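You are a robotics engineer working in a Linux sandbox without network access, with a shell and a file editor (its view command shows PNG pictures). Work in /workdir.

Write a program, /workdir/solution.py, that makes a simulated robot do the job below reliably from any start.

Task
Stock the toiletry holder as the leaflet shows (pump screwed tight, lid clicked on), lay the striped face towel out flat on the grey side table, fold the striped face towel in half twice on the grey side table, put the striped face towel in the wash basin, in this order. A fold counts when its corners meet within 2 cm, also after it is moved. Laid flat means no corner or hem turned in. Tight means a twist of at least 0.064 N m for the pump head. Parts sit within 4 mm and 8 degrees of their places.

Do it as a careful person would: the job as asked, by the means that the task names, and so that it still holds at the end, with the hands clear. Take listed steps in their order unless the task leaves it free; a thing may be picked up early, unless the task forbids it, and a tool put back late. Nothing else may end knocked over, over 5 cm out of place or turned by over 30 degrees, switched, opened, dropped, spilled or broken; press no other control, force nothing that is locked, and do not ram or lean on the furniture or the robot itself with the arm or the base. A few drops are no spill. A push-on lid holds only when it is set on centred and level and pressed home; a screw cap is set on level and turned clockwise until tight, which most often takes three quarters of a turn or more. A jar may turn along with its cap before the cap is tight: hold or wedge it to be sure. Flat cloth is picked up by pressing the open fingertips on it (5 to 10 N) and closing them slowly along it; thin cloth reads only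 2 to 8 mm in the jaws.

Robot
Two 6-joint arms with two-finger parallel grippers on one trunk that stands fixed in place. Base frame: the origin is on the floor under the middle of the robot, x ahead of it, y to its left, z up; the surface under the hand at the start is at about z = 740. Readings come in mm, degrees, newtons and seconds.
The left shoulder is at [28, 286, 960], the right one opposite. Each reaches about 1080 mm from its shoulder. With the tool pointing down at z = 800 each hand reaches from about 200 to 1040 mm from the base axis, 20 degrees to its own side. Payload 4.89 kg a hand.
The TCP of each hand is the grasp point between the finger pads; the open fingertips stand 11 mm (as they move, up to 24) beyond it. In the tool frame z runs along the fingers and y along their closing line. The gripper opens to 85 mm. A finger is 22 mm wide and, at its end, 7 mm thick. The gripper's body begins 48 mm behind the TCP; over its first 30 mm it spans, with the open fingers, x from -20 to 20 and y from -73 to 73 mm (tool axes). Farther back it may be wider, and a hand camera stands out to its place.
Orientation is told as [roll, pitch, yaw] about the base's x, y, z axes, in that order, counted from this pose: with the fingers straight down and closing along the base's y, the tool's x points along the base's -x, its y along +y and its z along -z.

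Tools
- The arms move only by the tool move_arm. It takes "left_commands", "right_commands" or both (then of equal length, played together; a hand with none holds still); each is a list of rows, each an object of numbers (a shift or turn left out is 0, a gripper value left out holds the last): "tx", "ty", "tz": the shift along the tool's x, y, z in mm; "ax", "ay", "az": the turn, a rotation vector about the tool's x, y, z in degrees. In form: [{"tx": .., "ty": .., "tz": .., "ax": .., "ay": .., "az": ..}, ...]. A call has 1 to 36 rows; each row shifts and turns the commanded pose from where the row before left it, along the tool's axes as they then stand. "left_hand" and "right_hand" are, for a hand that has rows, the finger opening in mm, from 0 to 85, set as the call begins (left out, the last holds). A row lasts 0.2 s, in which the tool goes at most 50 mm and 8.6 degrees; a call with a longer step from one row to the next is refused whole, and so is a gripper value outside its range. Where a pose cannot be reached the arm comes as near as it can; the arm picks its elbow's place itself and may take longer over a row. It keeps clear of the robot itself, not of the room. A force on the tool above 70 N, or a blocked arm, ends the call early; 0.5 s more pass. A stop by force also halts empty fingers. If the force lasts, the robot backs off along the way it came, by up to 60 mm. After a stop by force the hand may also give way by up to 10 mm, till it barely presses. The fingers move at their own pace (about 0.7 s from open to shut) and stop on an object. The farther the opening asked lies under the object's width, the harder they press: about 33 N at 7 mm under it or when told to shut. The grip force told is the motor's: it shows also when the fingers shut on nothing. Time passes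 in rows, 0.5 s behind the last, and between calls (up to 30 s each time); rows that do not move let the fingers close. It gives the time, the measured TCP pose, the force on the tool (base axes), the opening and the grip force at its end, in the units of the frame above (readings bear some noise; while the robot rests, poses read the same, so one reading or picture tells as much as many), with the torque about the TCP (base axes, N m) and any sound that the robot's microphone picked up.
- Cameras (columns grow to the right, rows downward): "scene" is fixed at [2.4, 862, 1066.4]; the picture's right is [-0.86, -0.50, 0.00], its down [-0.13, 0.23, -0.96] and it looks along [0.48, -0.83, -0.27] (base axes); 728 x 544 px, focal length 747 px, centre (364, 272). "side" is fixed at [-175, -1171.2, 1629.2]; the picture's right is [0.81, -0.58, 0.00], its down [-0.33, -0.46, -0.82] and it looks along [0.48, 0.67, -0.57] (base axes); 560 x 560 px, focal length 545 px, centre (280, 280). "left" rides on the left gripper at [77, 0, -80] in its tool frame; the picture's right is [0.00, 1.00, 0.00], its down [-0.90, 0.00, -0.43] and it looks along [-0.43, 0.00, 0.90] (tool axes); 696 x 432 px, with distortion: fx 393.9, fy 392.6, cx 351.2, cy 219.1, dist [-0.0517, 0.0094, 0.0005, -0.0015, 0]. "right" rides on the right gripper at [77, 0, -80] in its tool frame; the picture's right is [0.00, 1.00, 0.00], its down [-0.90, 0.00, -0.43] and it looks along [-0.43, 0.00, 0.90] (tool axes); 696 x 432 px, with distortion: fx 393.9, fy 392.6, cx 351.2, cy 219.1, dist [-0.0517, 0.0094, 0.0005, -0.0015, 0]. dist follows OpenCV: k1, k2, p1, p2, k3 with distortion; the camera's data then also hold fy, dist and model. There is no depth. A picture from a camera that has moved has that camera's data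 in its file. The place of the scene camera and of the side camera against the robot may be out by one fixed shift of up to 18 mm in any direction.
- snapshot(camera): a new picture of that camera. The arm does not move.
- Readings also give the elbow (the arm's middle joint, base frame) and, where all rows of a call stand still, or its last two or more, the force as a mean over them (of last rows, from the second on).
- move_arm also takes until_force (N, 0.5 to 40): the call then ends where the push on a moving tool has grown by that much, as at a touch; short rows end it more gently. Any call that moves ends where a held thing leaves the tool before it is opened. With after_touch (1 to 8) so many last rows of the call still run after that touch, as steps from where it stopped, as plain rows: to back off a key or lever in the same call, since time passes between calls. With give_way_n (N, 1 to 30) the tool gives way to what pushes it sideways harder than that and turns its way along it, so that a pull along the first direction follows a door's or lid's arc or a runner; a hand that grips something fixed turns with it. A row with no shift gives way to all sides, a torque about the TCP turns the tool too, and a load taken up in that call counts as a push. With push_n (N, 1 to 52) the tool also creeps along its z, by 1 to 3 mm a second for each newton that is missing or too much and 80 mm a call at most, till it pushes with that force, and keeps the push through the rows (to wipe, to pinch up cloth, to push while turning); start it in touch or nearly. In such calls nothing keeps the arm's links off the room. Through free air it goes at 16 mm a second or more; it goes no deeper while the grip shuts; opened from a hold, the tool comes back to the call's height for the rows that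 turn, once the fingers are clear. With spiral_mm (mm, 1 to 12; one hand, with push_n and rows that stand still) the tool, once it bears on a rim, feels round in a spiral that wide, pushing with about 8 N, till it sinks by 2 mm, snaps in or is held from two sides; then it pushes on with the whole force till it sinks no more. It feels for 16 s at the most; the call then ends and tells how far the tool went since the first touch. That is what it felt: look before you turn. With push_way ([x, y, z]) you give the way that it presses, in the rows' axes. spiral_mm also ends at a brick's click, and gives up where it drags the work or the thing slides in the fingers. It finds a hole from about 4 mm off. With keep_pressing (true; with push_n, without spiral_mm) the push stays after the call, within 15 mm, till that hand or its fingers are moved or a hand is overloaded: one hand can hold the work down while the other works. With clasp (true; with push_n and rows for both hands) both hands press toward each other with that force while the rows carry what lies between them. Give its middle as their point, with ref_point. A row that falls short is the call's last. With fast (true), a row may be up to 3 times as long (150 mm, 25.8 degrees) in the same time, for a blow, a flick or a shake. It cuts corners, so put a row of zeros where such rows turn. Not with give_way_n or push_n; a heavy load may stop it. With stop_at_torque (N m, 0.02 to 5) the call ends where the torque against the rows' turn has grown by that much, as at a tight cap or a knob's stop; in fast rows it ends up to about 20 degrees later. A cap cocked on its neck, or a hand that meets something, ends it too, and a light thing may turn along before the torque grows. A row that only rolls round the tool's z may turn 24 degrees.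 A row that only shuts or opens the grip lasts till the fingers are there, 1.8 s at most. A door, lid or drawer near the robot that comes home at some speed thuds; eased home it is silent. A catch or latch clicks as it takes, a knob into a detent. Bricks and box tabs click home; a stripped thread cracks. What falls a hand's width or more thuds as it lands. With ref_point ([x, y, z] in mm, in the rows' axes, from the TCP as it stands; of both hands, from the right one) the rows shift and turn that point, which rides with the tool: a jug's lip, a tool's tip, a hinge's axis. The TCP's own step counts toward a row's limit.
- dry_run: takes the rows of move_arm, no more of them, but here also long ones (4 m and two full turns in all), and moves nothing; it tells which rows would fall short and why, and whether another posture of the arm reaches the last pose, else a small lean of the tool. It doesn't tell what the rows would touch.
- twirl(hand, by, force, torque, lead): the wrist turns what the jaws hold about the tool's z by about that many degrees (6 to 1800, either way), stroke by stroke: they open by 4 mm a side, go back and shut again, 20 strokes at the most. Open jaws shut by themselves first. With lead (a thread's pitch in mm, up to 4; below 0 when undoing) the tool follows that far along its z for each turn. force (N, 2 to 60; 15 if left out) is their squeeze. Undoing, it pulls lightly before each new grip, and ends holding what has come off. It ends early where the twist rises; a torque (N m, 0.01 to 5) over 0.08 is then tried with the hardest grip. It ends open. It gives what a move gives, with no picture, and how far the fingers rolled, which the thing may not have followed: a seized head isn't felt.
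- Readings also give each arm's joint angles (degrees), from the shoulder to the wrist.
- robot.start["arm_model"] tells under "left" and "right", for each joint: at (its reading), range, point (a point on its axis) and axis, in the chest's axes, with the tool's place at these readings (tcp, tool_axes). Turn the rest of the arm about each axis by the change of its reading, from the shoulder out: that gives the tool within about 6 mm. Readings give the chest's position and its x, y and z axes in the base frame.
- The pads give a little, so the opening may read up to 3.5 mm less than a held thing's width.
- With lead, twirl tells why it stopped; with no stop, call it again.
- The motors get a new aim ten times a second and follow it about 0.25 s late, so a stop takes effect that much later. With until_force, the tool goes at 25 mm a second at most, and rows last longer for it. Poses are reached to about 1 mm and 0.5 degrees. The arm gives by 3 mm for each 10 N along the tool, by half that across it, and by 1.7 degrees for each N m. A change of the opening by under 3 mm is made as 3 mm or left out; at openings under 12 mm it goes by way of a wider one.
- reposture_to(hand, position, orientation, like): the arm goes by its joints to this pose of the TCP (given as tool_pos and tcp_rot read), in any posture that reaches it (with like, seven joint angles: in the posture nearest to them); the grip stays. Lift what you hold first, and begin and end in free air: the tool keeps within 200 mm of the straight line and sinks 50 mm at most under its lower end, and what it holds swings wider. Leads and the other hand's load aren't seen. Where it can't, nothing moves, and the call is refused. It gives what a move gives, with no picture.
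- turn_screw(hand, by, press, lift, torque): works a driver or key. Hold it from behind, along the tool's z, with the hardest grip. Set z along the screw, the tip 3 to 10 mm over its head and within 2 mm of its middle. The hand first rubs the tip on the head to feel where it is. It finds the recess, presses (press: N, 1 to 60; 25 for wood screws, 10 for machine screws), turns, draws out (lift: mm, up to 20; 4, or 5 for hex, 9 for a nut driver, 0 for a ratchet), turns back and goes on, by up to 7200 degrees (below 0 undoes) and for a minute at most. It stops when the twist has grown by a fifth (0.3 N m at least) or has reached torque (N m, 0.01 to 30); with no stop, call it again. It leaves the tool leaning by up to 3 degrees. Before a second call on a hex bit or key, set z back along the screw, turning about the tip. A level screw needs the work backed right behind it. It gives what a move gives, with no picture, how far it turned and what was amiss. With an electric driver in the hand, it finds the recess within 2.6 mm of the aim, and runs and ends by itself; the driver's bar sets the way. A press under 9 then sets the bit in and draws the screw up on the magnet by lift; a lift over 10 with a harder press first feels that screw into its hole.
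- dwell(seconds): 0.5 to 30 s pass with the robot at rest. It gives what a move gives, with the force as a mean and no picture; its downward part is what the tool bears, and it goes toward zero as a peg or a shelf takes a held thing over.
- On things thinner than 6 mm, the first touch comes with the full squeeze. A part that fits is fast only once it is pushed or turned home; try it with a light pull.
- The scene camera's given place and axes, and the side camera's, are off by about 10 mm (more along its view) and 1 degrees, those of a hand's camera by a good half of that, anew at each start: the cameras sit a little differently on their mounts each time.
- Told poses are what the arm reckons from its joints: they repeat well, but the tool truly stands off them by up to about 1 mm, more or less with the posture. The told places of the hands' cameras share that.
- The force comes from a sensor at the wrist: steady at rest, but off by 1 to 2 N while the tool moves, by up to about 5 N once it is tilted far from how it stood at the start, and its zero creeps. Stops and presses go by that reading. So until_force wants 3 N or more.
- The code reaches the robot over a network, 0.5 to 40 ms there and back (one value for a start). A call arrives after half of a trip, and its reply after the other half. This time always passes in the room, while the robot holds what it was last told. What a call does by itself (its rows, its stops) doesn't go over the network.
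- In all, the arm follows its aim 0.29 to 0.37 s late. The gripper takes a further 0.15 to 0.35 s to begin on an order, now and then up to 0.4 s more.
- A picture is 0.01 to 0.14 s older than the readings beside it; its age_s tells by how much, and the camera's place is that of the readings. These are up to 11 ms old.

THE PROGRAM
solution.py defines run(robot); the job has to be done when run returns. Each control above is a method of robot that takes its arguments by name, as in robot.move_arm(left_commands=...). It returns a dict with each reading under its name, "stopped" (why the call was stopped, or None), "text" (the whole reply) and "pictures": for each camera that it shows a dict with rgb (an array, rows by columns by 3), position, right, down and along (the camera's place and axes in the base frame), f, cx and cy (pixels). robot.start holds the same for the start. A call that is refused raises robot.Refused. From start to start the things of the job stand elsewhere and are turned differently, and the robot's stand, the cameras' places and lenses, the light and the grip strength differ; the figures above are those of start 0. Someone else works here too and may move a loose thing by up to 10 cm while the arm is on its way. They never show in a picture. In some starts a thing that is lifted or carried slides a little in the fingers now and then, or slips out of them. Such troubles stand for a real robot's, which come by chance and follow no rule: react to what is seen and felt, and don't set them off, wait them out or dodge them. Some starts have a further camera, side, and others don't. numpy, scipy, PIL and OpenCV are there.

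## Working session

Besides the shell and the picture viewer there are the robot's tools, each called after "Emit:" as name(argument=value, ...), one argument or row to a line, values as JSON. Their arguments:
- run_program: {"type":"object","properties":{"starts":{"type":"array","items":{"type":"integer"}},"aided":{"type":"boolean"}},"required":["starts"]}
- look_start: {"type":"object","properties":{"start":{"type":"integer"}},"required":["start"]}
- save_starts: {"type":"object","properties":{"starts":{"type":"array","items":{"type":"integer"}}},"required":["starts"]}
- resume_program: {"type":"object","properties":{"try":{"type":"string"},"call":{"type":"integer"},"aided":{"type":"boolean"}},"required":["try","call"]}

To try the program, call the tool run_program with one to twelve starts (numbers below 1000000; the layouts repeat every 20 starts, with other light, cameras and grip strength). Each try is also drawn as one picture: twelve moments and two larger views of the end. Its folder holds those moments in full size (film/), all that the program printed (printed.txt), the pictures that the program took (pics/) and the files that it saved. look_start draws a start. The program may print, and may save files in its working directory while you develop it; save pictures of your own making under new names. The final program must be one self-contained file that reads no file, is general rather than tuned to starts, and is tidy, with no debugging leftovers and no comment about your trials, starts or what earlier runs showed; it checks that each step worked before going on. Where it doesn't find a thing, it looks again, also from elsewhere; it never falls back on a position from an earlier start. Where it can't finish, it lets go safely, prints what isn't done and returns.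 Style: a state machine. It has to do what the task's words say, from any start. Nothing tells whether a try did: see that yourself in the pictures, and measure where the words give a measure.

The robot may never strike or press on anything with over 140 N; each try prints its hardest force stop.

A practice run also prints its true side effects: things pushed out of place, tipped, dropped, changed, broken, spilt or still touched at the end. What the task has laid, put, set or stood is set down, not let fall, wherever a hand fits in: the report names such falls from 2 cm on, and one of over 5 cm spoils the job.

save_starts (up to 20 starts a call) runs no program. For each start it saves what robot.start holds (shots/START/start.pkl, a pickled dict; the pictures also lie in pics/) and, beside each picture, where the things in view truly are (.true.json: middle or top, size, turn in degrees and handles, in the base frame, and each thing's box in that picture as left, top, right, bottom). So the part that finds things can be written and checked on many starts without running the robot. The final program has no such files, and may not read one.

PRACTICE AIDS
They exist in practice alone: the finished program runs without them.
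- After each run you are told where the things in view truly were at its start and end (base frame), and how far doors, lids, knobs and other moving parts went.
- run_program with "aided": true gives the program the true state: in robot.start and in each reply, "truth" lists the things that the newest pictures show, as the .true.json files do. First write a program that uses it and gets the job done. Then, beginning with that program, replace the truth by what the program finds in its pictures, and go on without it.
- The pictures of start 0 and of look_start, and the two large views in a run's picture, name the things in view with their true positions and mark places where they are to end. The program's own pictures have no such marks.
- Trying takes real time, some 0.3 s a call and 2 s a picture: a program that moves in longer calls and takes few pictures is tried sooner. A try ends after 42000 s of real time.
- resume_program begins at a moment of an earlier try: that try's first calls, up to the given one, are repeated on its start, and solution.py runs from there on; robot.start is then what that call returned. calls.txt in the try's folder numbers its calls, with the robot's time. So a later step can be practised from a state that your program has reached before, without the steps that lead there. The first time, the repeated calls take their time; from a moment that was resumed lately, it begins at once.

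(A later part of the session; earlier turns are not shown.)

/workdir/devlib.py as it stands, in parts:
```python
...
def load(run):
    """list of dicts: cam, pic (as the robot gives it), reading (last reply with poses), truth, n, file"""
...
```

```bash
cd /workdir; for r in runs/030_*; do echo "$r: $(grep -c '== lay ' $r/notes.txt) lays, $(grep -c '== trail' $r/notes.txt) trails, $(grep -c '== fold_long' $r/notes.txt) fl, $(grep -c '== fold_short' $r/notes.txt) fs, $(grep -c '== stow' $r/notes.txt) stow; towel from $(grep -m1 '== map_towel' $r/notes.txt | awk '{print $NF}') fold at $(grep -m1 '== fold_long' $r/notes.txt | awk '{print $NF}') end $(grep '== ' $r/notes.txt | tail -1| awk '{print $NF}')"; grep '>> \(fold_long\|fold_short\|pinched\|hanging\|down\|stow\|finish\)' $r/notes.txt | cut -c1-170 | tail -7; done
```

```text
runs/030_start61: 6 lays, 3 trails, 1 fl, 1 fs, 1 stow; towel from 424.6 fold at 730.8 end 829.4
  >> fold_long (319,-340,13) (316,72,15) (310,60,3) (326,-347,13) spread 419 0.52
  >> fold_short w 30.1 mid [311  51 751] -tip [-69  28 -88] | [-4  1  1] [ 5  6 -2] [ 0 -5 -8] [ 0 -1  8] spread 12 16
  >> pinched    w 9.3 mid [322  47 768] -tip [-5  5 18] | [-2 -3 -2] [ 4  5 -4] [ -2  -7 -12] [-2  5 20] spread 13 34
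  >> hanging    w 8.4 mid [ 407   -5 1060] -tip [-1  3 20] | [-2 -3 -2] [ 3  6 -5] [ -4  -5 -12] [ 2  3 20] spread 13 34
  >> down       w 8.4 mid [ 567 -394  781] -tip [ 4  0 19] | [-2  2 -3] [ 5 -8 -5] [ -2   4 -12] [-1  1 20] spread 14 32
  >> stow       w 40.3 mid [ 584 -374  754] -tip [  22   20 -123] | [6 1 2] [ 2 -7 -2] [-10   3  -8] [2 3 8] spread 17 20
  >> finish     w 85.2 mid [ 584 -374  754] -tip [  66   77 -241] | [6 1 2] [ 2 -7 -2] [-10   3  -8] [2 3 8] spread 17 20
runs/030_start62: 1 lays, 0 trails, 1 fl, 1 fs, 1 stow; towel from 384.2 fold at 462.9 end 560.5
  >> fold_long (350,164,13) (346,-246,20) (342,-253,5) (347,158,8) spread 417 0.52
  >> fold_short w 29.6 mid [351 148 752] -tip [-63  37 -86] | [-1  2 -3] [4 5 2] [ 1 -3  9] [-4 -3 -8] spread 11 18
  >> pinched    w 10.4 mid [362 134 766] -tip [ 2 10 18] | [ 2  1 -8] [4 5 0] [-6 -5 20] [  0  -2 -11] spread 13 32
  >> hanging    w 10.0 mid [ 425   56 1058] -tip [ 4  7 18] | [ 1  2 -9] [4 5 1] [-3 -8 19] [ -3   0 -11] spread 15 31
  >> down       w 10.0 mid [ 402 -446  778] -tip [-6  5 18] | [-2  0 -8] [-4  4  1] [ 4  0 19] [  0  -4 -11] spread 9 31
  >> stow       w 40.0 mid [ 377 -463  762] -tip [ -30  -13 -116] | [ 2 -7 -6] [-8  7  3] [ 3 -1 13] [  4   0 -11] spread 17 24
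  >> finish     w 85.2 mid [ 377 -463  762] -tip [-151  -67 -233] | [ 2 -7 -6] [-8  7  3] [ 3 -1 13] [  4   0 -11] spread 17 24
runs/030_start63: 1 lays, 0 trails, 1 fl, 1 fs, 1 stow; towel from 415.6 fold at 504.3 end 602.8
  >> fold_long (423,44,16) (410,-355,17) (407,-367,5) (418,44,8) spread 411 0.53
  >> fold_short w 30.1 mid [419  29 754] -tip [-65  33 -85] | [ 2  5 -3] [ 1 -4  3] [-1 -7  8] [-2  5 -8] spread 12 20
  >> pinched    w 11.2 mid [424  16 773] -tip [-5  5 24] | [1 4 2] [-3 -2  4] [-5 -6  8] [  8   6 -15] spread 18 29
  >> hanging    w 10.5 mid [ 486  -64 1064] -tip [-1  1 25] | [0 3 2] [-2 -3  4] [-4 -8  8] [  6   7 -14] spread 17 28
  >> down       w 10.1 mid [ 428 -481  786] -tip [-1 -1 25] | [-2  0  2] [ 2 -2  4] [ 6 -1  7] [ -6   4 -14] spread 12 24
  >> stow       w 40.2 mid [ 411 -494  759] -tip [ -18  -16 -120] | [-2  2 -3] [1 2 3] [ 2 -2  8] [-1 -2 -8] spread 5 16
  >> finish     w 85.0 mid [ 411 -494  759] -tip [-139  -72 -236] | [-2  2 -3] [1 2 3] [ 2 -2  8] [-1 -2 -8] spread 5 16
runs/030_start65: 1 lays, 0 trails, 1 fl, 1 fs, 1 stow; towel from 371.6 fold at 453.4 end 547.5
  >> fold_long (427,201,13) (424,-208,22) (424,-214,8) (422,197,7) spread 415 0.53
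  >> fold_short w 30.0 mid [425 180 752] -tip [-65  34 -86] | [ 2  4 -4] [ 0 -1  2] [ 1 -5  8] [-3  1 -8] spread 9 18
  >> pinched    w 11.7 mid [435 166 765] -tip [-3  7 17] | [ 5  4 -7] [ 1  2 -1] [-9 -6 18] [  2   0 -10] spread 17 31
  >> hanging    w 10.9 mid [ 498   89 1059] -tip [ 0  3 19] | [ 4  5 -8] [ 1  2 -2] [-6 -9 19] [  1   2 -10] spread 17 32
  >> down       w 10.5 mid [ 435 -371  779] -tip [-3  0 19] | [-4  4 -7] [-2  2 -2] [ 8 -6 20] [ -1   0 -10] spread 16 32
  >> stow       w 40.6 mid [ 412 -392  757] -tip [ -27  -21 -121] | [ 1 -2 -4] [1 4 3] [4 2 9] [-7 -4 -8] spread 13 21
  >> finish     w 85.0 mid [ 412 -392  757] -tip [-148  -77 -238] | [ 1 -2 -4] [1 4 3] [4 2 9] [-7 -4 -8] spread 13 21
runs/030_start67: 5 lays, 2 trails, 1 fl, 1 fs, 1 stow; towel from 313.5 fold at 523.2 end 616.9
  >> fold_long (421,114,17) (414,-296,18) (408,-300,3) (418,112,7) spread 414 0.51
  >> fold_short w 29.9 mid [422 100 753] -tip [-62  40 -85] | [-2  1 -4] [6 5 3] [ 0 -6  9] [-4 -1 -9] spread 13 19
  >> pinched    w 9.6 mid [430  84 776] -tip [ 1 10 27] | [-1  2 -2] [ 3  6 10] [-5 -6 10] [  4   0 -18] spread 14 30
  >> hanging    w 9.3 mid [ 492    3 1068] -tip [ 5  5 28] | [-1  2 -1] [ 4  3 11] [-4 -8  9] [  1   3 -19] spread 14 30
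  >> down       w 8.4 mid [ 642 -364  786] -tip [ 6 -4 27] | [ 3 -1  0] [ 4 -5 10] [-10   8   9] [  3  -2 -18] spread 19 32
  >> stow       w 40.3 mid [ 663 -350  758] -tip [  28   10 -120] | [ 0  0 -3] [10 -3  3] [-3  9 10] [ -8  -5 -10] spread 18 25
  >> finish     w 85.3 mid [ 663 -350  758] -tip [  72   66 -236] | [ 0  0 -3] [10 -3  3] [-3  9 10] [ -8  -5 -10] spread 18 25
runs/030_start68: 1 lays, 0 trails, 1 fl, 1 fs, 1 stow; towel from 332.3 fold at 418.5 end 516.3
  >> fold_long (429,123,14) (442,-287,23) (442,-296,11) (423,112,9) spread 419 0.52
  >> fold_short w 29.5 mid [427 105 752] -tip [-67  31 -87] | [ 2  0 -3] [1 7 2] [2 2 8] [ -4 -10  -8] spread 18 21
  >> pinched    w 8.5 mid [437  94 767] -tip [-8  1 19] | [ 1  1 -5] [4 5 0] [ 0  2 16] [ -5  -7 -12] spread 15 30
  >> hanging    w 8.0 mid [ 504   20 1060] -tip [-5 -2 20] | [ 0  2 -4] [4 5 0] [ 2 -1 16] [ -7  -5 -12] spread 15 30
  >> down       w 8.0 mid [ 452 -455  781] -tip [ 2 -7 20] | [ 0 -1 -5] [-4  5  0] [ 0  5 17] [  4  -8 -11] spread 16 31
  >> stow       w 40.0 mid [ 434 -470  755] -tip [ -17  -23 -123] | [ 3  0 -2] [-9  4  2] [-5  0  8] [11 -4 -8] spread 22 24
  >> finish     w 85.2 mid [ 434 -470  755] -tip [-138  -79 -239] | [ 3  0 -2] [-9  4  2] [-5  0  8] [11 -4 -8] spread 22 24
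runs/030_start69: 1 lays, 0 trails, 1 fl, 1 fs, 1 stow; towel from 353.3 fold at 434.6 end 538.6
  >> fold_long (411,208,17) (404,-196,22) (402,-204,11) (408,205,9) spread 412 0.53
  >> fold_short w 29.6 mid [409 191 752] -tip [-64  34 -86] | [ 1  2 -3] [1 2 3] [ 0 -3  9] [-1  0 -8] spread 5 17
  >> pinched    w 10.4 mid [420 178 770] -tip [-4  6 22] | [ 3  2 -2] [1 2 2] [-5 -4 16] [  2   0 -14] spread 11 31
  >> hanging    w 9.6 mid [ 483   99 1064] -tip [-1  2 24] | [ 2  3 -3] [1 2 2] [-3 -8 15] [  0   2 -15] spread 12 32
  >> down       w 9.6 mid [ 656 -265  782] -tip [ 2  1 23] | [ 4 -5 -2] [ 2 -1  2] [-10   7  16] [  4  -2 -14] spread 18 34
  >> stow       w 40.4 mid [ 676 -246  755] -tip [  23   19 -124] | [ 1 -3 -2] [ 4 -1  3] [-1  7  7] [-3 -2 -8] spread 10 18
  >> finish     w 84.8 mid [ 676 -246  755] -tip [  68   74 -240] | [ 1 -3 -2] [ 4 -1  3] [-1  7  7] [-3 -2 -8] spread 10 18
runs/030_start72: 1 lays, 0 trails, 1 fl, 1 fs, 1 stow; towel from 423.9 fold at 509.5 end 609.2
  >> fold_long (362,167,12) (354,-244,20) (354,-251,6) (358,160,8) spread 418 0.52
  >> fold_short w 29.6 mid [358 152 752] -tip [-65  36 -87] | [ 2  1 -3] [0 6 2] [ 0 -2  8] [-2 -5 -8] spread 11 16
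  >> pinched    w 9.9 mid [367 140 766] -tip [-6  4 18] | [ 2  2 -3] [2 4 1] [-5 -3 18] [  0  -3 -15] spread 10 33
  >> hanging    w 8.7 mid [ 429   63 1060] -tip [-3  0 19] | [ 2  3 -4] [2 3 1] [-3 -6 17] [ -2   0 -15] spread 10 33
  >> down       w 8.7 mid [ 605 -306  779] -tip [ 1  3 19] | [ 4 -4 -4] [ 4 -4  1] [-8  6 18] [  1   2 -14] spread 16 34
  >> stow       w 40.0 mid [ 622 -290  754] -tip [  18   19 -124] | [-2 -5 -1] [8 1 1] [2 6 8] [-8 -3 -7] spread 17 20
  >> finish     w 85.3 mid [ 622 -290  754] -tip [  63   75 -241] | [-2 -5 -1] [8 1 1] [2 6 8] [-8 -3 -7] spread 17 20
runs/030_start73: 6 lays, 2 trails, 1 fl, 1 fs, 1 stow; towel from 425.5 fold at 691.7 end 787.9
  >> fold_long (364,170,3) (366,-239,13) (363,-233,17) (368,179,15) spread 418 0.52
  >> fold_short w 29.9 mid [364 161 750] -tip [-64  33 -87] | [ 1 -3 -8] [-2 -5  8] [-2  3  2] [ 4  6 -2] spread 13 17
  >> pinched    w 9.9 mid [375 150 763] -tip [-3  6 14] | [  2  -2 -13] [-12  -5  23] [ 2  1 -3] [ 7  5 -7] spread 21 39
  >> hanging    w 9.1 mid [ 440   76 1056] -tip [-1  3 16] | [  1   0 -14] [-8 -8 23] [ 1  2 -2] [ 6  6 -7] spread 21 39
  >> down       w 9.1 mid [ 426 -419  777] -tip [-3 -1 16] | [  0   0 -14] [ 5 -6 24] [ 0  0 -2] [-5  7 -7] spread 16 39
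  >> stow       w 40.0 mid [ 411 -437  754] -tip [ -17  -22 -125] | [ 6  5 -6] [ 0 -5  8] [-3 -3  0] [-4  3 -2] spread 12 19
  >> finish     w 84.8 mid [ 411 -437  754] -tip [-137  -77 -242] | [ 6  5 -6] [ 0 -5  8] [-3 -3  0] [-4  3 -2] spread 12 19
runs/030_start74: 30 lays, 7 trails, 2 fl, 13 fs, 2 stow; towel from 371.4 fold at 1029.1 end 2190.7
  >> fold_short w 30.4 mid [464 163 753] -tip [-65  35 -84] | [ 2  3 -2] [2 2 4] [-2 -5  9] [ -2   0 -10] spread 9 20
  >> pinched    w 11.2 mid [473 148 772] -tip [-3  7 23] | [2 4 0] [-2  2 10] [-4 -6 12] [  5   0 -22] spread 12 37
  >> hanging    w 10.4 mid [ 540   72 1064] -tip [ 1  3 24] | [2 4 0] [ 0  0 10] [-2 -8 12] [  2   4 -22] spread 14 37
  >> down       w 10.4 mid [ 432 -378  783] -tip [-4  2 25] | [-4  2  1] [-1  0 11] [ 6 -2 12] [ -2  -1 -23] spread 11 36
  >> stow       w 40.5 mid [ 410 -397  757] -tip [ -25  -16 -118] | [ 1  0 -3] [-4  7  3] [ 3  0 10] [  0  -6 -10] spread 14 21
  >> finish     w 85.2 mid [ 410 -397  757] -tip [-205  -75 -286] | [ 1  0 -3] [-4  7  3] [ 3  0 10] [  0  -6 -10] spread 14 21
  >> down (504,10,3) (495,115,2) (473,101,3) (620,-82,16) spread 235 0.25
runs/030_start76: 1 lays, 0 trails, 1 fl, 1 fs, 1 stow; towel from 368.8 fold at 446.3 end 541.3
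  >> fold_long (315,221,16) (309,-181,20) (306,-193,8) (311,220,9) spread 414 0.52
  >> fold_short w 30.0 mid [314 206 752] -tip [-64  36 -86] | [-1 -1 -2] [4 2 3] [ 2 -1  8] [-4 -1 -8] spread 9 17
  >> pinched    w 10.3 mid [324 192 768] -tip [ 2 10 19] | [  2   0 -10] [2 4 2] [-6 -3 20] [  0  -1 -12] spread 11 33
  >> hanging    w 10.1 mid [ 386  114 1060] -tip [ 6  7 20] | [ 1  2 -9] [3 4 3] [-2 -7 20] [ -1   1 -13] spread 12 34
  >> down       w 9.6 mid [ 495 -387  781] -tip [-8  6 20] | [  0  -1 -10] [-5  4  3] [ 4  0 19] [  1  -3 -13] spread 10 32
  >> stow       w 40.3 mid [ 475 -407  756] -tip [ -28  -13 -123] | [ 3 -3 -3] [-4  6  3] [-4  1  9] [ 5 -3 -8] spread 13 20
  >> finish     w 85.2 mid [ 475 -407  756] -tip [-149  -69 -239] | [ 3 -3 -3] [-4  6  3] [-4  1  9] [ 5 -3 -8] spread 13 20
runs/030_start77: 1 lays, 0 trails, 1 fl, 1 fs, 1 stow; towel from 345.5 fold at 423.3 end 519.1
  >> fold_long (419,168,13) (419,-245,22) (416,-249,9) (414,160,7) spread 417 0.52
  >> fold_short w 29.7 mid [418 154 751] -tip [-64  36 -87] | [ 1  2 -3] [3 8 3] [ 0 -3  9] [-4 -6 -8] spread 16 19
  >> pinched    w 8.8 mid [430 144 766] -tip [-8  2 17] | [ 1  2 -2] [4 5 0] [ 0  0 16] [ -5  -6 -14] spread 14 30
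  >> hanging    w 8.4 mid [ 493   67 1058] -tip [-5 -1 18] | [ 0  2 -2] [4 5 0] [ 2 -2 16] [ -7  -4 -14] spread 14 30
  >> down       w 8.4 mid [ 680 -316  779] -tip [-2  5 18] | [ 2 -2 -3] [ 4 -4  0] [-4  2 15] [ -2   4 -13] spread 11 28
  >> stow       w 40.5 mid [ 696 -298  756] -tip [  17   24 -123] | [ 3 -1 -3] [ 9 -4  4] [-6  4  7] [-6  0 -9] spread 17 20
  >> finish     w 84.7 mid [ 696 -298  756] -tip [  61   79 -240] | [ 3 -1 -3] [ 9 -4  4] [-6  4  7] [-6  0 -9] spread 17 20
```

```bash
cd /workdir; grep -n "" runs/030_start74/notes.txt | sed -n '470,$p' | grep -v "hover\|pressed\|tips\|stretched\|let go\|taut" | cut -c1-170 | sed 's/np.float64//g' | head -130
```

```text
472:  pinched [(4.1, [0.3, 1.1, 7.2])]
474:!! the fingers did not catch the cloth
475:== recover lid 739 1191.9
476:== fold_short lid 739 1191.9
477:  towel True 56082.0 [[445.6, 112.3], [436.1, -303.9], [570.7, -310.7], [581.2, 110.6]] 73.0 [138. 421.]
478:  clear [9]
481:  pinched [(4.4, [-0.3, 0.6, 6.2])]
483:!! the fingers did not catch the cloth
484:== recover lid 751 1207.7
485:== fold_short lid 751 1207.7
486:  towel True 55816.5 [[445.5, 104.0], [437.3, -310.9], [571.3, -315.5], [581.5, 102.3]] 72.3 [139. 418.]
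487:  clear [11]
490:  pinched [(10.9, [-0.1, 0.6, 7.9])]
491:  mate right [445.48 104.  ] 48 [-0.19 -7.71]
493:  >> fold_short (449,102,16) (446,-313,11) (436,-312,6) (446,99,3) spread 415 0.51
494:== return_basin lid 766 1227.5
495:  basin (array([ 681.7 , -412.16,  739.8 ]), 12.704866510809596) 0.2216159580806907
496:  pushed None [-0.1 -0.3 -0.9]
497:== return_basin lid 777 1246.8
498:  basin (array([ 542.64, -354.43,  739.88]), 24.422713446345746) 0.4841330107388028
499:  pushed None [ 0.3 -0.8 -0.9]
500:== return_basin lid 788 1264.6
501:  basin (array([ 513.85, -312.48,  739.76]), 16.981166197377654) 0.47515359730559015
502:== stow lid 794 1271.1
503:  towel True 43144.5 [[447.2, 103.5], [387.8, -226.6], [504.0, -215.3], [578.4, 102.4]] 123.5 [160. 352.]
504:  >> stow (449,103,16) (404,-231,9) (390,-230,3) (446,100,3) spread 338 0.4
505:== make_room lid 800 1275.5
506:  basin (array([ 513.84, -312.62,  739.61]), 16.964250885775314) 0.46987269001747245
507:  pushed None [-0.2  0.9 -0.7]
508:== make_room lid 810 1291.3
509:  basin (array([ 517.58, -347.36,  739.63]), 14.048510037317214) 0.45236280092691633
510:== spread lid 816 1297.9
511:  towel True 48601.0 [[445.0, 105.0], [383.7, -237.0], [513.5, -244.2], [582.0, 103.5]] 106.8 [162. 369.]
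513:  chosen {'left': (580.0, 102.0, -225), 'right': (387.0, -234.0, -60)} []
517:  pinched [(4.1, [0.1, -1.2, 1.9]), (4.4, [2.0, 0.9, 2.3])]
518:== lay lid 829 1313.1
523:  >> lay (479,161,3) (495,-241,19) (479,-236,8) (582,148,4) spread 402 0.39
524:== spread lid 839 1338.8
525:  towel True 41276.0 [[435.4, 193.0], [476.8, -243.5], [610.4, -191.7], [582.3, 150.0]] 131.7 [143. 436.]
527:  chosen {'left': (442.0, 189.0, 37), 'right': (608.0, -191.0, -99)} []
531:  pinched [(5.3, [1.3, -2.3, 3.6]), (6.5, [-1.6, 0.6, 2.9])]
532:== lay lid 851 1352.8
536:  >> lay (556,148,3) (542,-266,3) (577,-249,3) (567,165,5) spread 432 0.54
537:== spread lid 860 1375.8
538:  towel True 61263.5 [[427.7, 161.2], [424.1, -261.0], [578.0, -246.9], [567.3, 167.0]] 81.5 [156. 436.]
540:  chosen {'left': (428.0, 161.0, 48)} []
543:  pinched [(4.8, [2.4, -0.8, 1.7])]
544:== trail lid 874 1390.4
545:  trail [(0.0), (0.0), (0.0), (0.0)]
547:  >> trail (577,140,3) (626,-151,3) (665,-154,3) (622,169,3) spread 326 0.46
548:== spread lid 880 1405.4
549:  towel True 52087.5 [[481.5, 179.4], [507.9, -178.2], [666.8, -156.4], [622.1, 169.2]] 93.5 [176. 361.]
551:  chosen {'left': (622.0, 169.0, -260), 'right': (508.0, -178.0, -38)} []
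555:  pinched [(2.7, [0.1, -0.0, -0.5]), (5.3, [2.2, 1.5, 1.9])]
556:== lay lid 891 1418.8
560:  >> lay (704,63,3) (521,-276,44) (573,-223,9) (446,158,8) spread 440 0.68
561:== spread lid 900 1442.5
562:  towel True 77542.0 [[442.5, 163.7], [423.4, -266.6], [534.0, -286.7], [704.1, 63.7]] 95.6 [280. 414.]
564:  chosen {'left': (444.0, 159.0, 34), 'right': (702.0, 63.0, -66)} []
568:  pinched [(2.4, [2.5, -2.3, -0.9]), (2.7, [-0.3, -1.3, -0.2])]
569:== lay lid 915 1458.8
572:  >> lay (451,-158,7) (778,-158,3) (730,115,3) (459,110,3) spread 417 0.72
573:== spread lid 923 1482.2
574:  towel True 81971.5 [[456.2, 113.0], [447.8, -160.0], [779.9, -158.7], [730.5, 116.1]] 78.7 [292. 331.]
576:  chosen {'left': (456.0, 113.0, 45), 'right': (448.0, -160.0, -54)} []
580:  pinched [(2.7, [1.5, -1.7, -1.2]), (2.4, [1.9, 1.9, -0.6])]
581:== lay lid 935 1495.7
585:  >> lay (459,-172,9) (772,-169,3) (758,106,3) (463,97,8) spread 408 0.74
586:== spread lid 944 1519.7
587:  towel True 84937.5 [[462.0, 100.3], [453.7, -174.0], [772.9, -171.0], [759.2, 107.6]] 71.5 [284. 319.]
589:  chosen {'left': (759.0, 108.0, -237), 'right': (454.0, -174.0, -52)} []
593:  pinched [(2.7, [-0.4, -0.7, -1.5]), (2.7, [2.2, 1.5, -0.7])]
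594:== lay lid 956 1534.3
598:  >> lay (471,-251,7) (686,77,3) (454,183,9) (525,-161,3) spread 434 0.44
599:== spread lid 965 1557.0
600:  towel True 47654.5 [[439.8, 190.6], [455.2, -267.5], [613.8, -178.3], [687.1, 78.1]] 108.3 [234. 441.]
602:  chosen {'left': (687.0, 78.0, -247), 'right': (610.0, -179.0, -109)} []
606:  pinched [(3.2, [-0.9, -0.3, -1.3]), (6.0, [0.2, 1.0, 3.6])]
607:== lay lid 977 1571.4
611:  >> lay (516,-277,20) (449,96,17) (651,99,3) (484,-210,32) spread 400 0.57
612:== spread lid 986 1595.7
613:  towel True 65086.5 [[442.8, 102.4], [485.0, -262.2], [525.6, -290.0], [684.0, 107.4]] 125.6 [250. 401.]
615:  chosen {'left': (684.0, 107.0, -223), 'right': (443.0, 102.0, -113)} []
619:  pinched [(4.8, [-1.5, -1.4, 1.0]), (2.7, [4.1, -0.9, -0.3])]
620:== lay lid 1001 1612.2
623:  >> lay (727,-173,6) (396,-87,14) (446,105,38) (766,97,3) spread 413 0.71
624:== spread lid 1009 1636.3
625:  towel True 81220.5 [[420.0, 111.6], [391.3, -88.3], [727.3, -175.6], [768.3, 99.2]] 108.4 [279. 346.]
627:  chosen {'left': (391.0, -88.0, -244), 'right': (727.0, -175.0, -141)} []
631:  pinched [(2.7, [1.5, 0.0, -0.7]), (2.7, [-0.0, 1.9, -0.2])]
632:== lay lid 1024 1653.7
636:  >> lay (448,-249,11) (448,154,13) (723,168,3) (693,-246,7) spread 500 0.95
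637:== spread lid 1033 1677.6
638:  towel True 108509.0 [[444.1, 157.3], [443.4, -249.4], [693.3, -248.2], [723.6, 168.5]] 26.2 [281. 420.]
640:  chosen {'left': (724.0, 168.0, -222), 'right': (444.0, 157.0, -111)} []
644:  pinched [(2.4, [-0.0, -0.8, -0.9]), (2.7, [3.0, -0.4, 0.1])]
645:== lay lid 1045 1692.0
648:  >> lay (600,-293,91) (528,-163,455) (514,-137,188) (468,-284,3) spread 178 0.17
649:== trail lid 1048 1703.3
650:  trail [(0.0), (0.0)]
652:  >> trail (603,-255,15) (493,-219,63) (457,-178,22) (504,-211,3) spread 165 0.17
653:== spread lid 1053 1715.5
654:  towel True 17965.0 [[447.5, -182.8], [477.2, -297.4], [590.2, -266.5], [553.6, -129.7]] 171.2 [145. 164.]
656:  chosen {'right': (447.0, -180.0, -110)} []
659:  pinched [(0.0, [1.0, 0.3, 3.9])]
661:!! the fingers did not catch the cloth
662:== recover lid 1068 1736.2
663:== spread lid 1068 1736.2
664:  towel True 18034.0 [[456.6, -179.5], [471.0, -295.5], [593.3, -263.3], [557.3, -129.1]] 175.3 [145. 166.]
666:  chosen {'right': (473.0, -295.0, -60)} []
669:  pinched [(0.0, [0.9, 0.2, 46.8])]
671:!! the fingers did not catch the cloth
672:== recover lid 1083 1754.6
673:== spread lid 1083 1754.6
674:  towel True 18293.5 [[457.1, -174.9], [464.5, -294.0], [593.9, -261.7], [559.2, -127.0]] 175.0 [145. 167.]
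676:  chosen {'right': (561.0, -131.0, -30)} []
679:  pinched [(6.0, [-0.3, -1.6, 11.1])]
680:== trail lid 1096 1769.5
681:  trail [(0.0), (0.0), (0.0), (0.0)]
683:  >> trail (683,77,13) (538,-171,18) (443,-144,3) (706,53,3) spread 329 0.39
684:== spread lid 1102 1784.8
685:  towel True 44304.5 [[442.4, -142.8], [501.5, -288.4], [739.2, -4.4], [680.0, 73.5]] 155.3 [155. 371.]
687:  chosen {'left': (684.0, 76.0, 7), 'right': (442.0, -143.0, -99)} []
691:  pinched [(3.2, [-0.5, -1.0, 1.8]), (3.2, [2.9, 0.7, 0.7])]
692:== lay lid 1113 1798.4
696:  >> lay (460,202,5) (675,-129,13) (452,-269,20) (690,62,7) spread 471 0.61
697:== spread lid 1122 1823.3
698:  towel True 68354.0 [[443.1, 209.6], [440.5, -276.3], [677.3, -132.3], [691.7, 63.0]] 101.8 [240. 475.]
700:  chosen {'left': (457.0, 201.0, 30), 'right': (678.0, -132.0, -105)} []
704:  pinched [(3.2, [2.5, -1.4, -0.2]), (3.2, [-1.3, 1.5, -0.6])]
```

```bash
cd /workdir; ls runs/030_start74/ | grep -v state_ ; ls runs/030_start74/film; ls runs/030_start74/pics | wc -l; cat runs/030_start74/printed.txt | cut -c1-200 | uniq -c; for r in runs/030_*; do echo $r $(grep -A6 '== fold_short' $r/notes.txt | grep 'clear\|pressed\|pinched' | head -3 | sed 's/np.float64//g' | tr '\n' ' '); done
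```

```text
calls.txt
film
film.png
log.jsonl
notes.txt
pics
printed.txt
solution.py
00_0s.png
01_63s.png
02_131s.png
03_219s.png
04_345s.png
05_526s.png
06_807s.png
07_996s.png
08_1227s.png
09_1515s.png
10_1866s.png
11_2199s.png
672
     10 fold_short: the fingers did not catch the cloth
      2 spread: the fingers did not catch the cloth
      1 fold_short: the fingers did not catch the cloth
      1 spread: the fingers did not catch the cloth
      1 Not done: the towel is not laid out flat; the towel is not folded once; the towel is not folded twice; the towel is not put in the basin.
runs/030_start61 clear [19] pressed [((4.9), [-0.2, -0.1, 0.3])] pinched [(7.1, [0.5, -0.4, 6.4])]
runs/030_start62 clear [19] pressed [((7.3), [0.6, -0.2, -0.6])] pinched [(7.6, [1.1, 0.2, 4.2])]
runs/030_start63 clear [-1] pressed [((6.4), [0.9, -0.6, 7.2])] pinched [(9.4, [1.0, 0.0, 6.1])]
runs/030_start65 clear [21] pressed [((6.8), [-0.2, 0.2, -0.4])] pinched [(11.7, [0.8, 0.9, 3.8])]
runs/030_start67 clear [18] pressed [((6.1), [0.6, 0.3, -0.5])] pinched [(10.7, [1.3, 0.4, 4.2])]
runs/030_start68 clear [23] pressed [((4.0), [0.3, 0.3, -0.7])] pinched [(8.0, [1.4, 0.8, 3.9])]
runs/030_start69 clear [18] pressed [((8.5), [-0.1, 0.3, -0.9])] pinched [(8.4, [0.5, 0.0, 3.6])]
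runs/030_start72 clear [17] pressed [((4.1), [0.5, 0.8, -0.7])] pinched [(8.1, [1.1, 0.5, 3.9])]
runs/030_start73 clear [20] pressed [((6.8), [0.9, 0.4, -0.7])] pinched [(12.0, [1.6, 0.5, 3.6])]
runs/030_start74 clear [-1] pressed [((7.0), [0.5, 0.4, 9.0])] pinched [(4.1, [0.8, 0.9, 8.2])]
runs/030_start76 clear [25] pressed [((4.8), [0.4, -0.2, -0.7])] pinched [(6.7, [2.0, -0.1, 4.1])]
runs/030_start77 clear [17] pressed [((5.2), [-0.0, -0.2, -0.5])] pinched [(7.9, [1.2, 0.6, 4.2])]
```

```bash
cd /workdir; cat tl.py; python tl.py runs/030_start74 629 643 2>&1 | cut -c1-220; python tl.py runs/030_start74 751 767 2>&1| cut -c1-220; sed -n '705,$p' runs/030_start74/notes.txt | grep -v "hover\|pressed\|tips\|stretched\|let go\|taut" | cut -c1-170 | sed 's/np.float64//g' | tail -70
```

```text
import json,sys,numpy as np
run=sys.argv[1];a,b=int(sys.argv[2]),int(sys.argv[3])
for l in open(f'runs/{run}/log.jsonl'):
    d=json.loads(l);r=d['reply']
    if a<=d['n']<=b and d['name']!='snapshot':
        t=[t for t in r.get('truth',[]) if t['name']=='striped face towel']
        f=lambda p:f'({p[0]:.0f},{p[1]:.0f},{p[2]-740:.0f})'
        n=max(len(v) for k,v in d['args'].items() if 'commands' in k)
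        print(d['n'],n,''.join(k[0] for k in d['args'] if 'commands' not in k),*(f(r[h+'_tool_pos'])+f"{r[h+'_grip_width']:.1f}/{np.linalg.norm(r[h+'_ft_force']):.0f}" for h in('left','right')),'|',*(map(f,t[0]['own_corners']) if t else ''),(r['stopped'] or '')[11:58])
Traceback (most recent call last):
  File "/workdir/tl.py", line 3, in <module>
    for l in open(f'runs/{run}/log.jsonl'):
             ~~~~^^^^^^^^^^^^^^^^^^^^^^^^^
FileNotFoundError: [Errno 2] No such file or directory: 'runs/runs/030_start74/log.jsonl'
Traceback (most recent call last):
  File "/workdir/tl.py", line 3, in <module>
    for l in open(f'runs/{run}/log.jsonl'):
             ~~~~^^^^^^^^^^^^^^^^^^^^^^^^^
FileNotFoundError: [Errno 2] No such file or directory: 'runs/runs/030_start74/log.jsonl'
  towel True 67075.5 [[408.8, 160.4], [432.2, -271.0], [681.0, -133.1], [501.7, 105.9]] 130.4 [256. 442.]
  chosen {'left': (419.0, 153.0, 19), 'right': (683.0, -130.0, -93)} []
  pinched [(3.2, [1.1, -1.0, -0.9]), (2.7, [-1.3, 0.4, -0.4])]
== lay lid 1195 1942.5
  >> lay (722,172,3) (731,-242,3) (459,-246,7) (450,165,4) spread 495 1.0
== spread lid 1204 1965.7
  towel True 115122.0 [[445.4, 166.7], [456.0, -249.4], [729.0, -243.0], [723.0, 173.9]] 8.4 [284. 422.]
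== fold_long lid 1209 1969.5
  clear [19, 1]
  pinched [(4.8, [-0.2, -0.2, 4.3]), (4.4, [-0.1, 0.2, 5.1])]
  mate left [445.41 166.7 ] 43 [20.33 -0.23]
  mate right [ 456.01 -249.38] 46 [17.7  -0.21]
  >> fold_long (465,169,16) (476,-238,19) (475,-247,4) (462,167,3) spread 416 0.52
== fold_short lid 1222 1987.7
  towel True 56806.5 [[462.3, 170.8], [473.8, -246.3], [615.1, -245.4], [596.2, 174.4]] 75.6 [141. 421.]
  clear [-1]
  pinched [(1.5, [-0.2, 0.0, 4.5])]
!! the fingers did not catch the cloth
== recover lid 1235 2006.0
== fold_short lid 1235 2006.0
  towel True 55777.0 [[462.3, 171.4], [477.1, -237.1], [610.9, -236.5], [596.3, 174.7]] 76.6 [143. 411.]
  clear [-1]
  pinched [(6.8, [1.4, -0.4, 3.8])]
  mate right [462.33 171.38] 47 [  0.34 -10.95]
  >> fold_short w 30.4 mid [464 163 753] -tip [-65  35 -84] | [ 2  3 -2] [2 2 4] [-2 -5  9] [ -2   0 -10] spread 9 20
== return_basin lid 1250 2028.3
  basin (array([ 521.91, -395.64,  739.73]), 9.595708542197654) 0.40608466382230024
  pushed None [ 0.2 -0.1 -1.9]
== return_basin lid 1261 2047.5
  basin (array([ 515.43, -322.2 ,  739.5 ]), 2.161418117361191) 0.3637382937356464
== stow lid 1267 2054.0
  towel True 26594.5 [[461.0, 164.3], [456.5, -26.2], [605.5, -17.6], [602.0, 166.5]] 140.7 [147. 195.]
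  clear 42 25
  pinched [(11.2, [1.8, -0.4, 6.3])]
  >> pinched    w 11.2 mid [473 148 772] -tip [-3  7 23] | [2 4 0] [-2  2 10] [-4 -6 12] [  5   0 -22] spread 12 37
  bared 0.0 0.0
  >> hanging    w 10.4 mid [ 540   72 1064] -tip [ 1  3 24] | [2 4 0] [ 0  0 10] [-2 -8 12] [  2   4 -22] spread 14 37
  >> down       w 10.4 mid [ 432 -378  783] -tip [-4  2 25] | [-4  2  1] [-1  0 11] [ 6 -2 12] [ -2  -1 -23] spread 11 36
  >> stow       w 40.5 mid [ 410 -397  757] -tip [ -25  -16 -118] | [ 1  0 -3] [-4  7  3] [ 3  0 10] [  0  -6 -10] spread 14 21
== finish lid 1283 2084.8
  final True [127. 204.] 23337.0 [122.01  70.73]
  final True [128. 204.] 23397.0 [122.05  70.8 ]
  final True [127. 203.] 23245.0 [122.05  70.77]
  >> finish     w 85.2 mid [ 410 -397  757] -tip [-205  -75 -286] | [ 1  0 -3] [-4  7  3] [ 3  0 10] [  0  -6 -10] spread 14 21
== fetch lid 1289 2091.9
  pinched [(12.8, [0.6, -0.1, 19.0])]
  >> down (504,10,3) (495,115,2) (473,101,3) (620,-82,16) spread 235 0.25
  >> fetch (505,-3,3) (494,104,3) (473,91,3) (626,-88,16) spread 235 0.26
== make_room lid 1299 2118.9
  basin (array([ 515.52, -322.36,  739.56]), 2.1557183710949275) 0.3632351489992452
  pushed None [ 0.1  1.7 -1.1]
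== make_room lid 1310 2135.2
  basin (array([ 517.06, -343.33,  739.51]), 0.47114782545743467) 0.36844870942107394
== spread lid 1316 2141.8
  towel True 28003.5 [[462.2, 119.8], [527.0, -62.7], [629.7, -90.5], [614.9, 132.2]] 163.1 [167. 241.]
  chosen {'left': (462.0, 120.0, 51)} []
  pinched [(0.0, [0.8, -0.4, 5.5])]
!! the fingers did not catch the cloth
== recover lid 1327 2159.1
== spread lid 1327 2159.1
  towel True 27935.0 [[463.9, 112.5], [477.0, -10.2], [628.0, -93.3], [611.5, 138.1]] 172.7 [164. 242.]
  chosen {'left': (612.0, 138.0, -216)} []
  pinched [(6.0, [0.1, -0.7, 12.7])]
== trail lid 1337 2172.0
  trail [(0.0), (0.0), (0.0), (0.0)]
  >> trail (626,-99,3) (587,72,4) (601,100,3) (561,-57,3) spread 201 0.25
== spread lid 1343 2187.8
  towel True 25444.5 [[476.1, 156.4], [520.0, -102.3], [627.1, -99.9], [543.9, 166.5]] 142.3 [135. 285.]
== return_basin lid 1347 2190.7
  basin (array([ 516.98, -343.32,  739.53]), 0.5110393402509078) 0.37007857961793195
```

View /workdir/runs/030_start74/film.png

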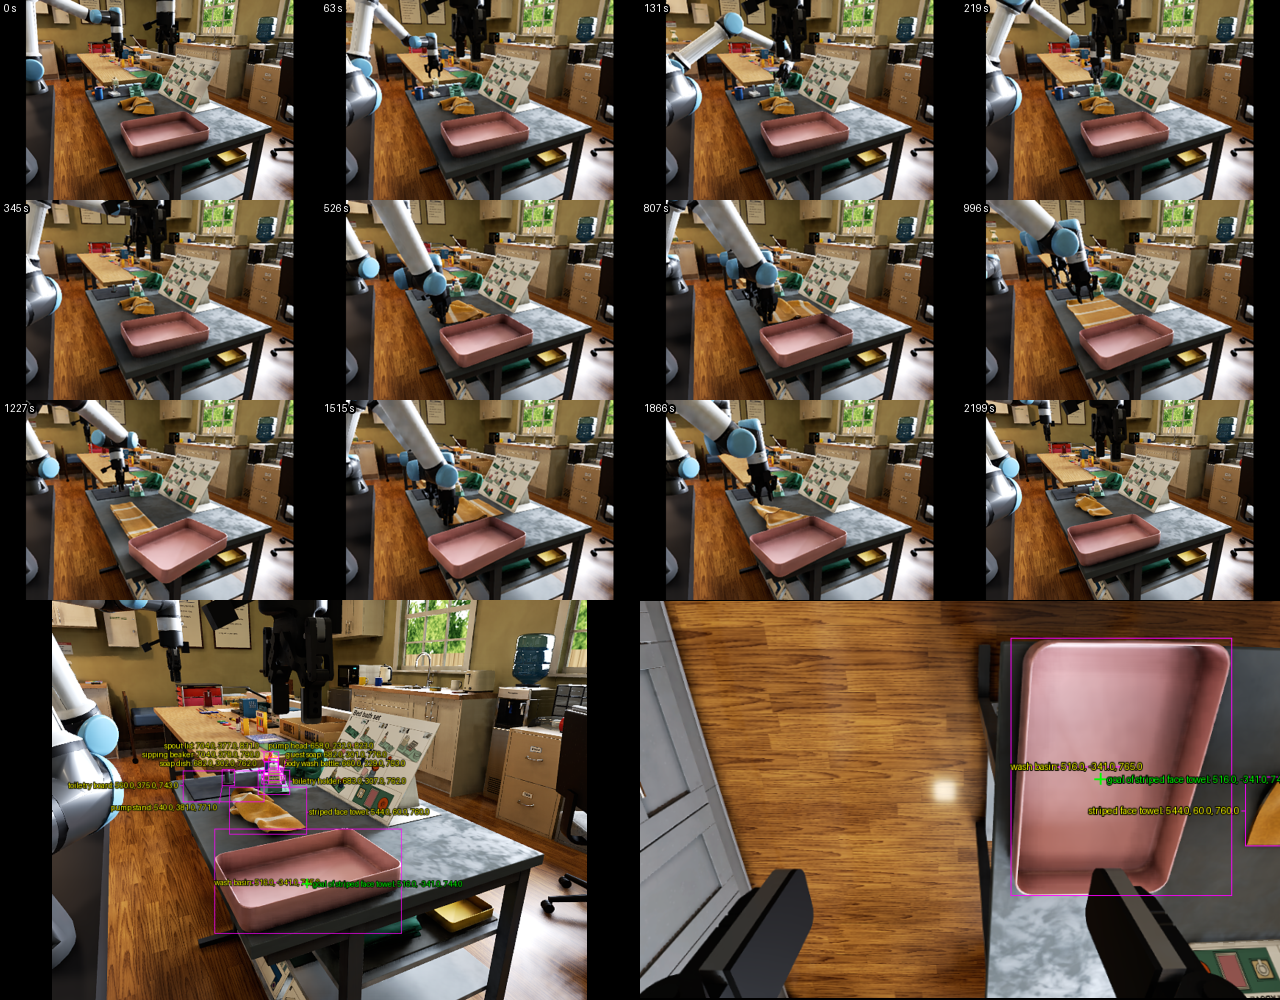

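```bash
cd /workdir; for r in runs/02[4-7]_* runs/030_*; do s=${r##*start}; echo "L$((s%20)) $r $(grep -m1 '  room' $r/notes.txt 2>/dev/null| cut -c1-90) lays $(grep -c '== lay ' $r/notes.txt 2>/dev/null)"; done | sort -V | awk '{print}' | sed 's/\(\.[0-9]\)[0-9]*/\1/g'; python tl.py 030_start74 629 643 2>&1 | cut -c1-220; python tl.py 030_start74 751 767 2>&1| cut -c1-220;  python tl.py 030_start74 262 273 2>&1| cut -c1-220
```

```text
L0 runs/024_start0  lays 0
L0 runs/025_start0  lays 0
L0 runs/026_start0   room [ 506.5  -164.4  740.  ] -107.2 -107.2 lays 2
L0 runs/027_start40   room [ 504.   -162.5  740.  ] -106.2 -106.2 lays 12
L1 runs/026_start1   room [ 459.   -139.7  740.  ] -76.4 -76.4 lays 3
L1 runs/027_start41   room [ 456.5  -140.2  740.  ] -78.0 -78.0 lays 1
L1 runs/030_start61   room [ 456.5 -140.   740. ] -77.8 -77.8 lays 6
L2 runs/026_start2   room [473.   -46.0 740.  ] -38.4 -38.4 lays 4
L2 runs/030_start62   room [475.5  -45.5 740.  ] -38.5 -38.5 lays 1
L3 runs/026_start3   room [ 556.5 -142.8  740. ] -118.8 -88.6 lays 3
L3 runs/027_start43  lays 0
L3 runs/030_start63   room [ 556.5  -141.3  740.  ] -121.9 -93.2 lays 1
L4 runs/026_start4   room [ 606.5 -115.4  740. ] -72.2 -72.2 lays 1
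L4 runs/027_start44   room [ 606.5  -114.8  740.  ] -72.5 -72.5 lays 1
L5 runs/026_start5   room [559.    -5.1 740.  ] -77.0 -77.0 lays 1
L5 runs/030_start65   room [559.    -6.4 740.  ] -79.0 -79.0 lays 1
L6 runs/027_start46   room [556.5    9.2 740.  ] -65.1 -65.1 lays 14
L7 runs/026_start7   room [554.   -91.2 740.  ] -62.0 -62.0 lays 1
L7 runs/030_start67   room [556.5  -89.1 740.  ] -61.3 -61.3 lays 5
L8 runs/030_start68   room [559.  -90.5 740. ] -85.8 -85.8 lays 1
L9 runs/030_start69   room [543.     3.8 740.  ] -66.0 -66.0 lays 1
L10 runs/026_start10   room [555.5    6.6 740.  ] -74.6 -74.6 lays 1
L10 runs/027_start50   room [553.    7.7 740. ] -74.1 -74.1 lays 12
L11 runs/026_start11   room [456.5  -96.1 740.  ] -149.2 -113.9 lays 4
L11 runs/027_start51   room [459.   -94.5 740.  ] -150.3 -120.1 lays 1
L12 runs/030_start72   room [490.5  -40.7 740.  ] -64.1 -64.1 lays 1
L13 runs/027_start53  lays 0
L13 runs/030_start73   room [506.5  -39.2 740.  ] -66.8 -66.8 lays 6
L14 runs/026_start14   room [606.5  -46.3 740.  ] -119.5 -87.7 lays 1
L14 runs/027_start54  lays 0
L14 runs/030_start74   room [604.   -37.3 740.  ] -119.4 -16.1 lays 30
L15 runs/026_start15   room [506.5  -91.2 740.  ] -50.1 -50.1 lays 1
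L15 runs/027_start55   room [506.5  -91.0 740.  ] -50.4 -50.4 lays 1
L16 runs/030_start76   room [440.5   10.1 740.  ] -39.7 -39.7 lays 1
L17 runs/030_start77   room [550.5  -40.2 740.  ] -50.7 -50.7 lays 1
L18 runs/026_start18   room [448.   -94.0 740.  ] -63.2 -63.2 lays 1
L18 runs/027_start58   room [448.   -89.8 740.  ] -60.0 -60.0 lays 1
L19 runs/027_start59   room [555.5  -18.3 740.  ] -94.6 -94.6 lays 1
629 1 lr (486,168,41)24.5/1 (481,-220,40)24.5/1 | (496,176,18) (490,-223,21) (444,-237,6) (451,174,6) 
630 5  (486,168,111)24.5/1 (481,-219,110)24.5/1 | (452,182,16) (447,-231,19) (444,-237,6) (450,174,3) 
631 2  (486,168,160)24.5/1 (482,-220,110)24.5/1 | (452,182,16) (447,-231,19) (444,-237,6) (450,174,3) 
632 2  (486,168,159)24.5/1 (481,-220,160)24.5/1 | (452,182,16) (447,-231,19) (444,-237,6) (450,174,3) 
633 6 flr (580,93,248)85.2/2 (581,-167,247)85.2/1 | (452,182,16) (447,-231,19) (444,-237,6) (450,174,3) 
636 6 flr (421,521,358)50.3/1 (509,-225,156)50.3/1 | (452,182,16) (447,-231,19) (444,-237,6) (450,174,3) 
638 2  (421,521,358)50.3/0 (510,-223,68)50.3/1 | (452,182,16) (447,-231,19) (444,-237,6) (450,174,3) 
639 9 u (421,521,358)50.3/1 (511,-223,34)50.3/2 | (452,182,16) (447,-231,19) (444,-237,6) (450,174,3) row 9 (right hand): the force on the tool chang
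640 3 p (421,521,358)50.3/1 (511,-223,34)50.3/7 | (452,182,16) (447,-231,19) (444,-237,6) (450,174,3) 
641 1 pr (421,521,358)50.3/1 (511,-223,33)4.1/7 | (452,171,16) (457,-242,20) (451,-249,4) (449,165,3) 
642 1 r (421,521,358)50.3/1 (511,-223,34)40.0/1 | (452,171,16) (451,-242,16) (447,-247,6) (449,165,3) 
643 5  (421,521,358)50.3/1 (510,-223,99)40.0/1 | (452,171,16) (451,-242,16) (447,-247,6) (449,165,3) 
751 5  (421,520,360)50.3/1 (500,-290,98)40.5/1 | (448,103,16) (449,-310,11) (436,-309,6) (445,100,3) 
752 2  (421,520,360)50.3/1 (500,-290,160)40.5/2 | (448,103,16) (449,-310,11) (436,-309,6) (445,100,3) 
753 6 flr (580,92,248)85.2/2 (579,-167,248)85.2/1 | (448,103,16) (449,-310,11) (436,-309,6) (445,100,3) 
756 6 flr (420,520,360)50.3/1 (502,-299,154)50.3/1 | (448,103,16) (449,-310,11) (436,-309,6) (445,100,3) 
758 2  (420,520,361)50.3/1 (502,-296,70)50.3/1 | (448,103,16) (449,-310,11) (436,-309,6) (445,100,3) 
759 9 u (420,520,361)50.3/1 (502,-296,35)50.3/1 | (448,103,16) (449,-310,11) (436,-309,6) (445,100,3) row 9 (right hand): the force on the tool passe
760 3 p (420,520,361)50.3/1 (502,-296,34)50.8/7 | (448,103,16) (449,-310,11) (436,-309,6) (445,100,3) 
761 1 pr (420,520,361)50.3/1 (502,-296,32)10.9/1 | (449,102,16) (450,-313,9) (436,-312,5) (446,99,3) row 1 (right hand): the force on the tool passe
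762 14  (420,520,361)50.3/1 (508,-19,107)37.2/1 | (449,102,16) (446,-313,11) (436,-312,6) (446,99,3) 
764 8  (420,520,361)50.3/1 (510,68,52)37.2/1 | (449,102,16) (446,-313,11) (436,-312,6) (446,99,3) 
765 1 r (420,520,361)50.3/1 (510,68,52)29.9/1 | (449,102,16) (446,-313,11) (436,-312,6) (446,99,3) 
766 5  (420,520,361)50.3/1 (510,68,122)29.9/1 | (449,102,16) (446,-313,11) (436,-312,6) (446,99,3) 
767 6 fl (420,520,360)85.2/1 (510,68,122)29.9/1 | (449,102,16) (446,-313,11) (436,-312,6) (446,99,3) 
264 2  (506,131,71)40.5/1 (628,-98,71)40.5/1 | (658,120,3) (591,-39,2) (632,-104,3) (502,137,6) 
265 9 u (507,130,30)40.5/1 (628,-98,31)40.5/2 | (658,120,3) (591,-39,2) (635,-112,3) (502,137,6) 
266 3 p (507,129,26)40.5/7 (628,-98,29)40.5/3 | (658,119,3) (591,-39,2) (635,-112,2) (502,137,6) 
267 1 plr (508,128,26)4.4/7 (628,-96,27)5.3/7 | (658,120,3) (591,-38,2) (625,-95,1) (508,125,12) 
268 15  (789,80,305)2.7/0 (786,-154,307)4.1/1 | (822,168,36) (793,-229,34) (789,-155,280) (788,78,291) 
269 1 r (789,80,305)2.7/1 (786,-154,306)60.4/0 | (771,190,43) (768,-217,3) (606,-70,9) (788,78,290) 
270 10 fr (789,80,305)2.7/0 (418,-519,360)85.2/0 | (777,190,42) (768,-217,3) (606,-70,9) (788,78,290) 
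271 13  (504,157,32)2.7/1 (419,-519,360)85.2/0 | (764,198,3) (774,-194,3) (581,-71,9) (504,155,17) 
272 1 l (504,158,32)23.6/1 (419,-519,360)85.2/0 | (764,198,3) (774,-194,3) (581,-71,9) (500,157,6) 
273 5  (504,157,102)23.6/1 (419,-519,360)85.2/1 | (764,198,3) (774,-194,3) (581,-71,9) (494,153,6) 
```

```bash
cd /workdir; cat truth.py; python - <<'E'
import json,glob,numpy as np
for i in range(20):
    T={}
    for f in glob.glob(f'shots/{i}/**/*.true.json',recursive=True):
        d=json.load(open(f))
        for t in (d if isinstance(d,list) else d.get('things',d)):
            T[t['name']]=t
    if i==0: print(T.keys()); print(T['wash basin']); print([v for k,v in T.items() if 'table' in k][:1])
    def g(n):
        t=[v for k,v in T.items() if n in k]
        if not t: return None
        t=t[0]; p=t.get('middle') or t.get('top'); return (round(p[0]),round(p[1]),round(t.get('turn',0)))
    print(i,*[(n,g(n)) for n in ('basin','board','holder','T-shirt','side table')])
E
```

```text
import json,glob
def truth(i):
    d={}
    for f in sorted(glob.glob(f'/workdir/shots/{i}/pics/000_*.true.json')):
        for t in json.load(open(f))['things']:
            d.setdefault(t['name'],t)
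    return d
dict_keys(['toiletry holder', 'body wash bottle', 'soap dish', 'guest soap', 'sipping beaker', 'pump head', 'spout lid', 'striped face towel', 'grey side table', 'basin', 'bed bath leaflet', 'pump stand', 'toiletry board', 'wash basin', 'green school t-shirt'])
{'name': 'wash basin', 'centre': [445.0, -445.0, 765.0], 'size': [210.0, 320.0, 50.0], 'yaw': -93.0, 'tilt': 0, 'foot_top_z': [740.0, 790.0]}
[{'name': 'grey side table', 'top': [610.0, -120.0, 740.0], 'size': [990.0, 690.0], 'yaw': -90.0}]Traceback (most recent call last):
  File "<stdin>", line 13, in <module>
  File "<stdin>", line 12, in g
TypeError: 'NoneType' object is not subscriptable
```

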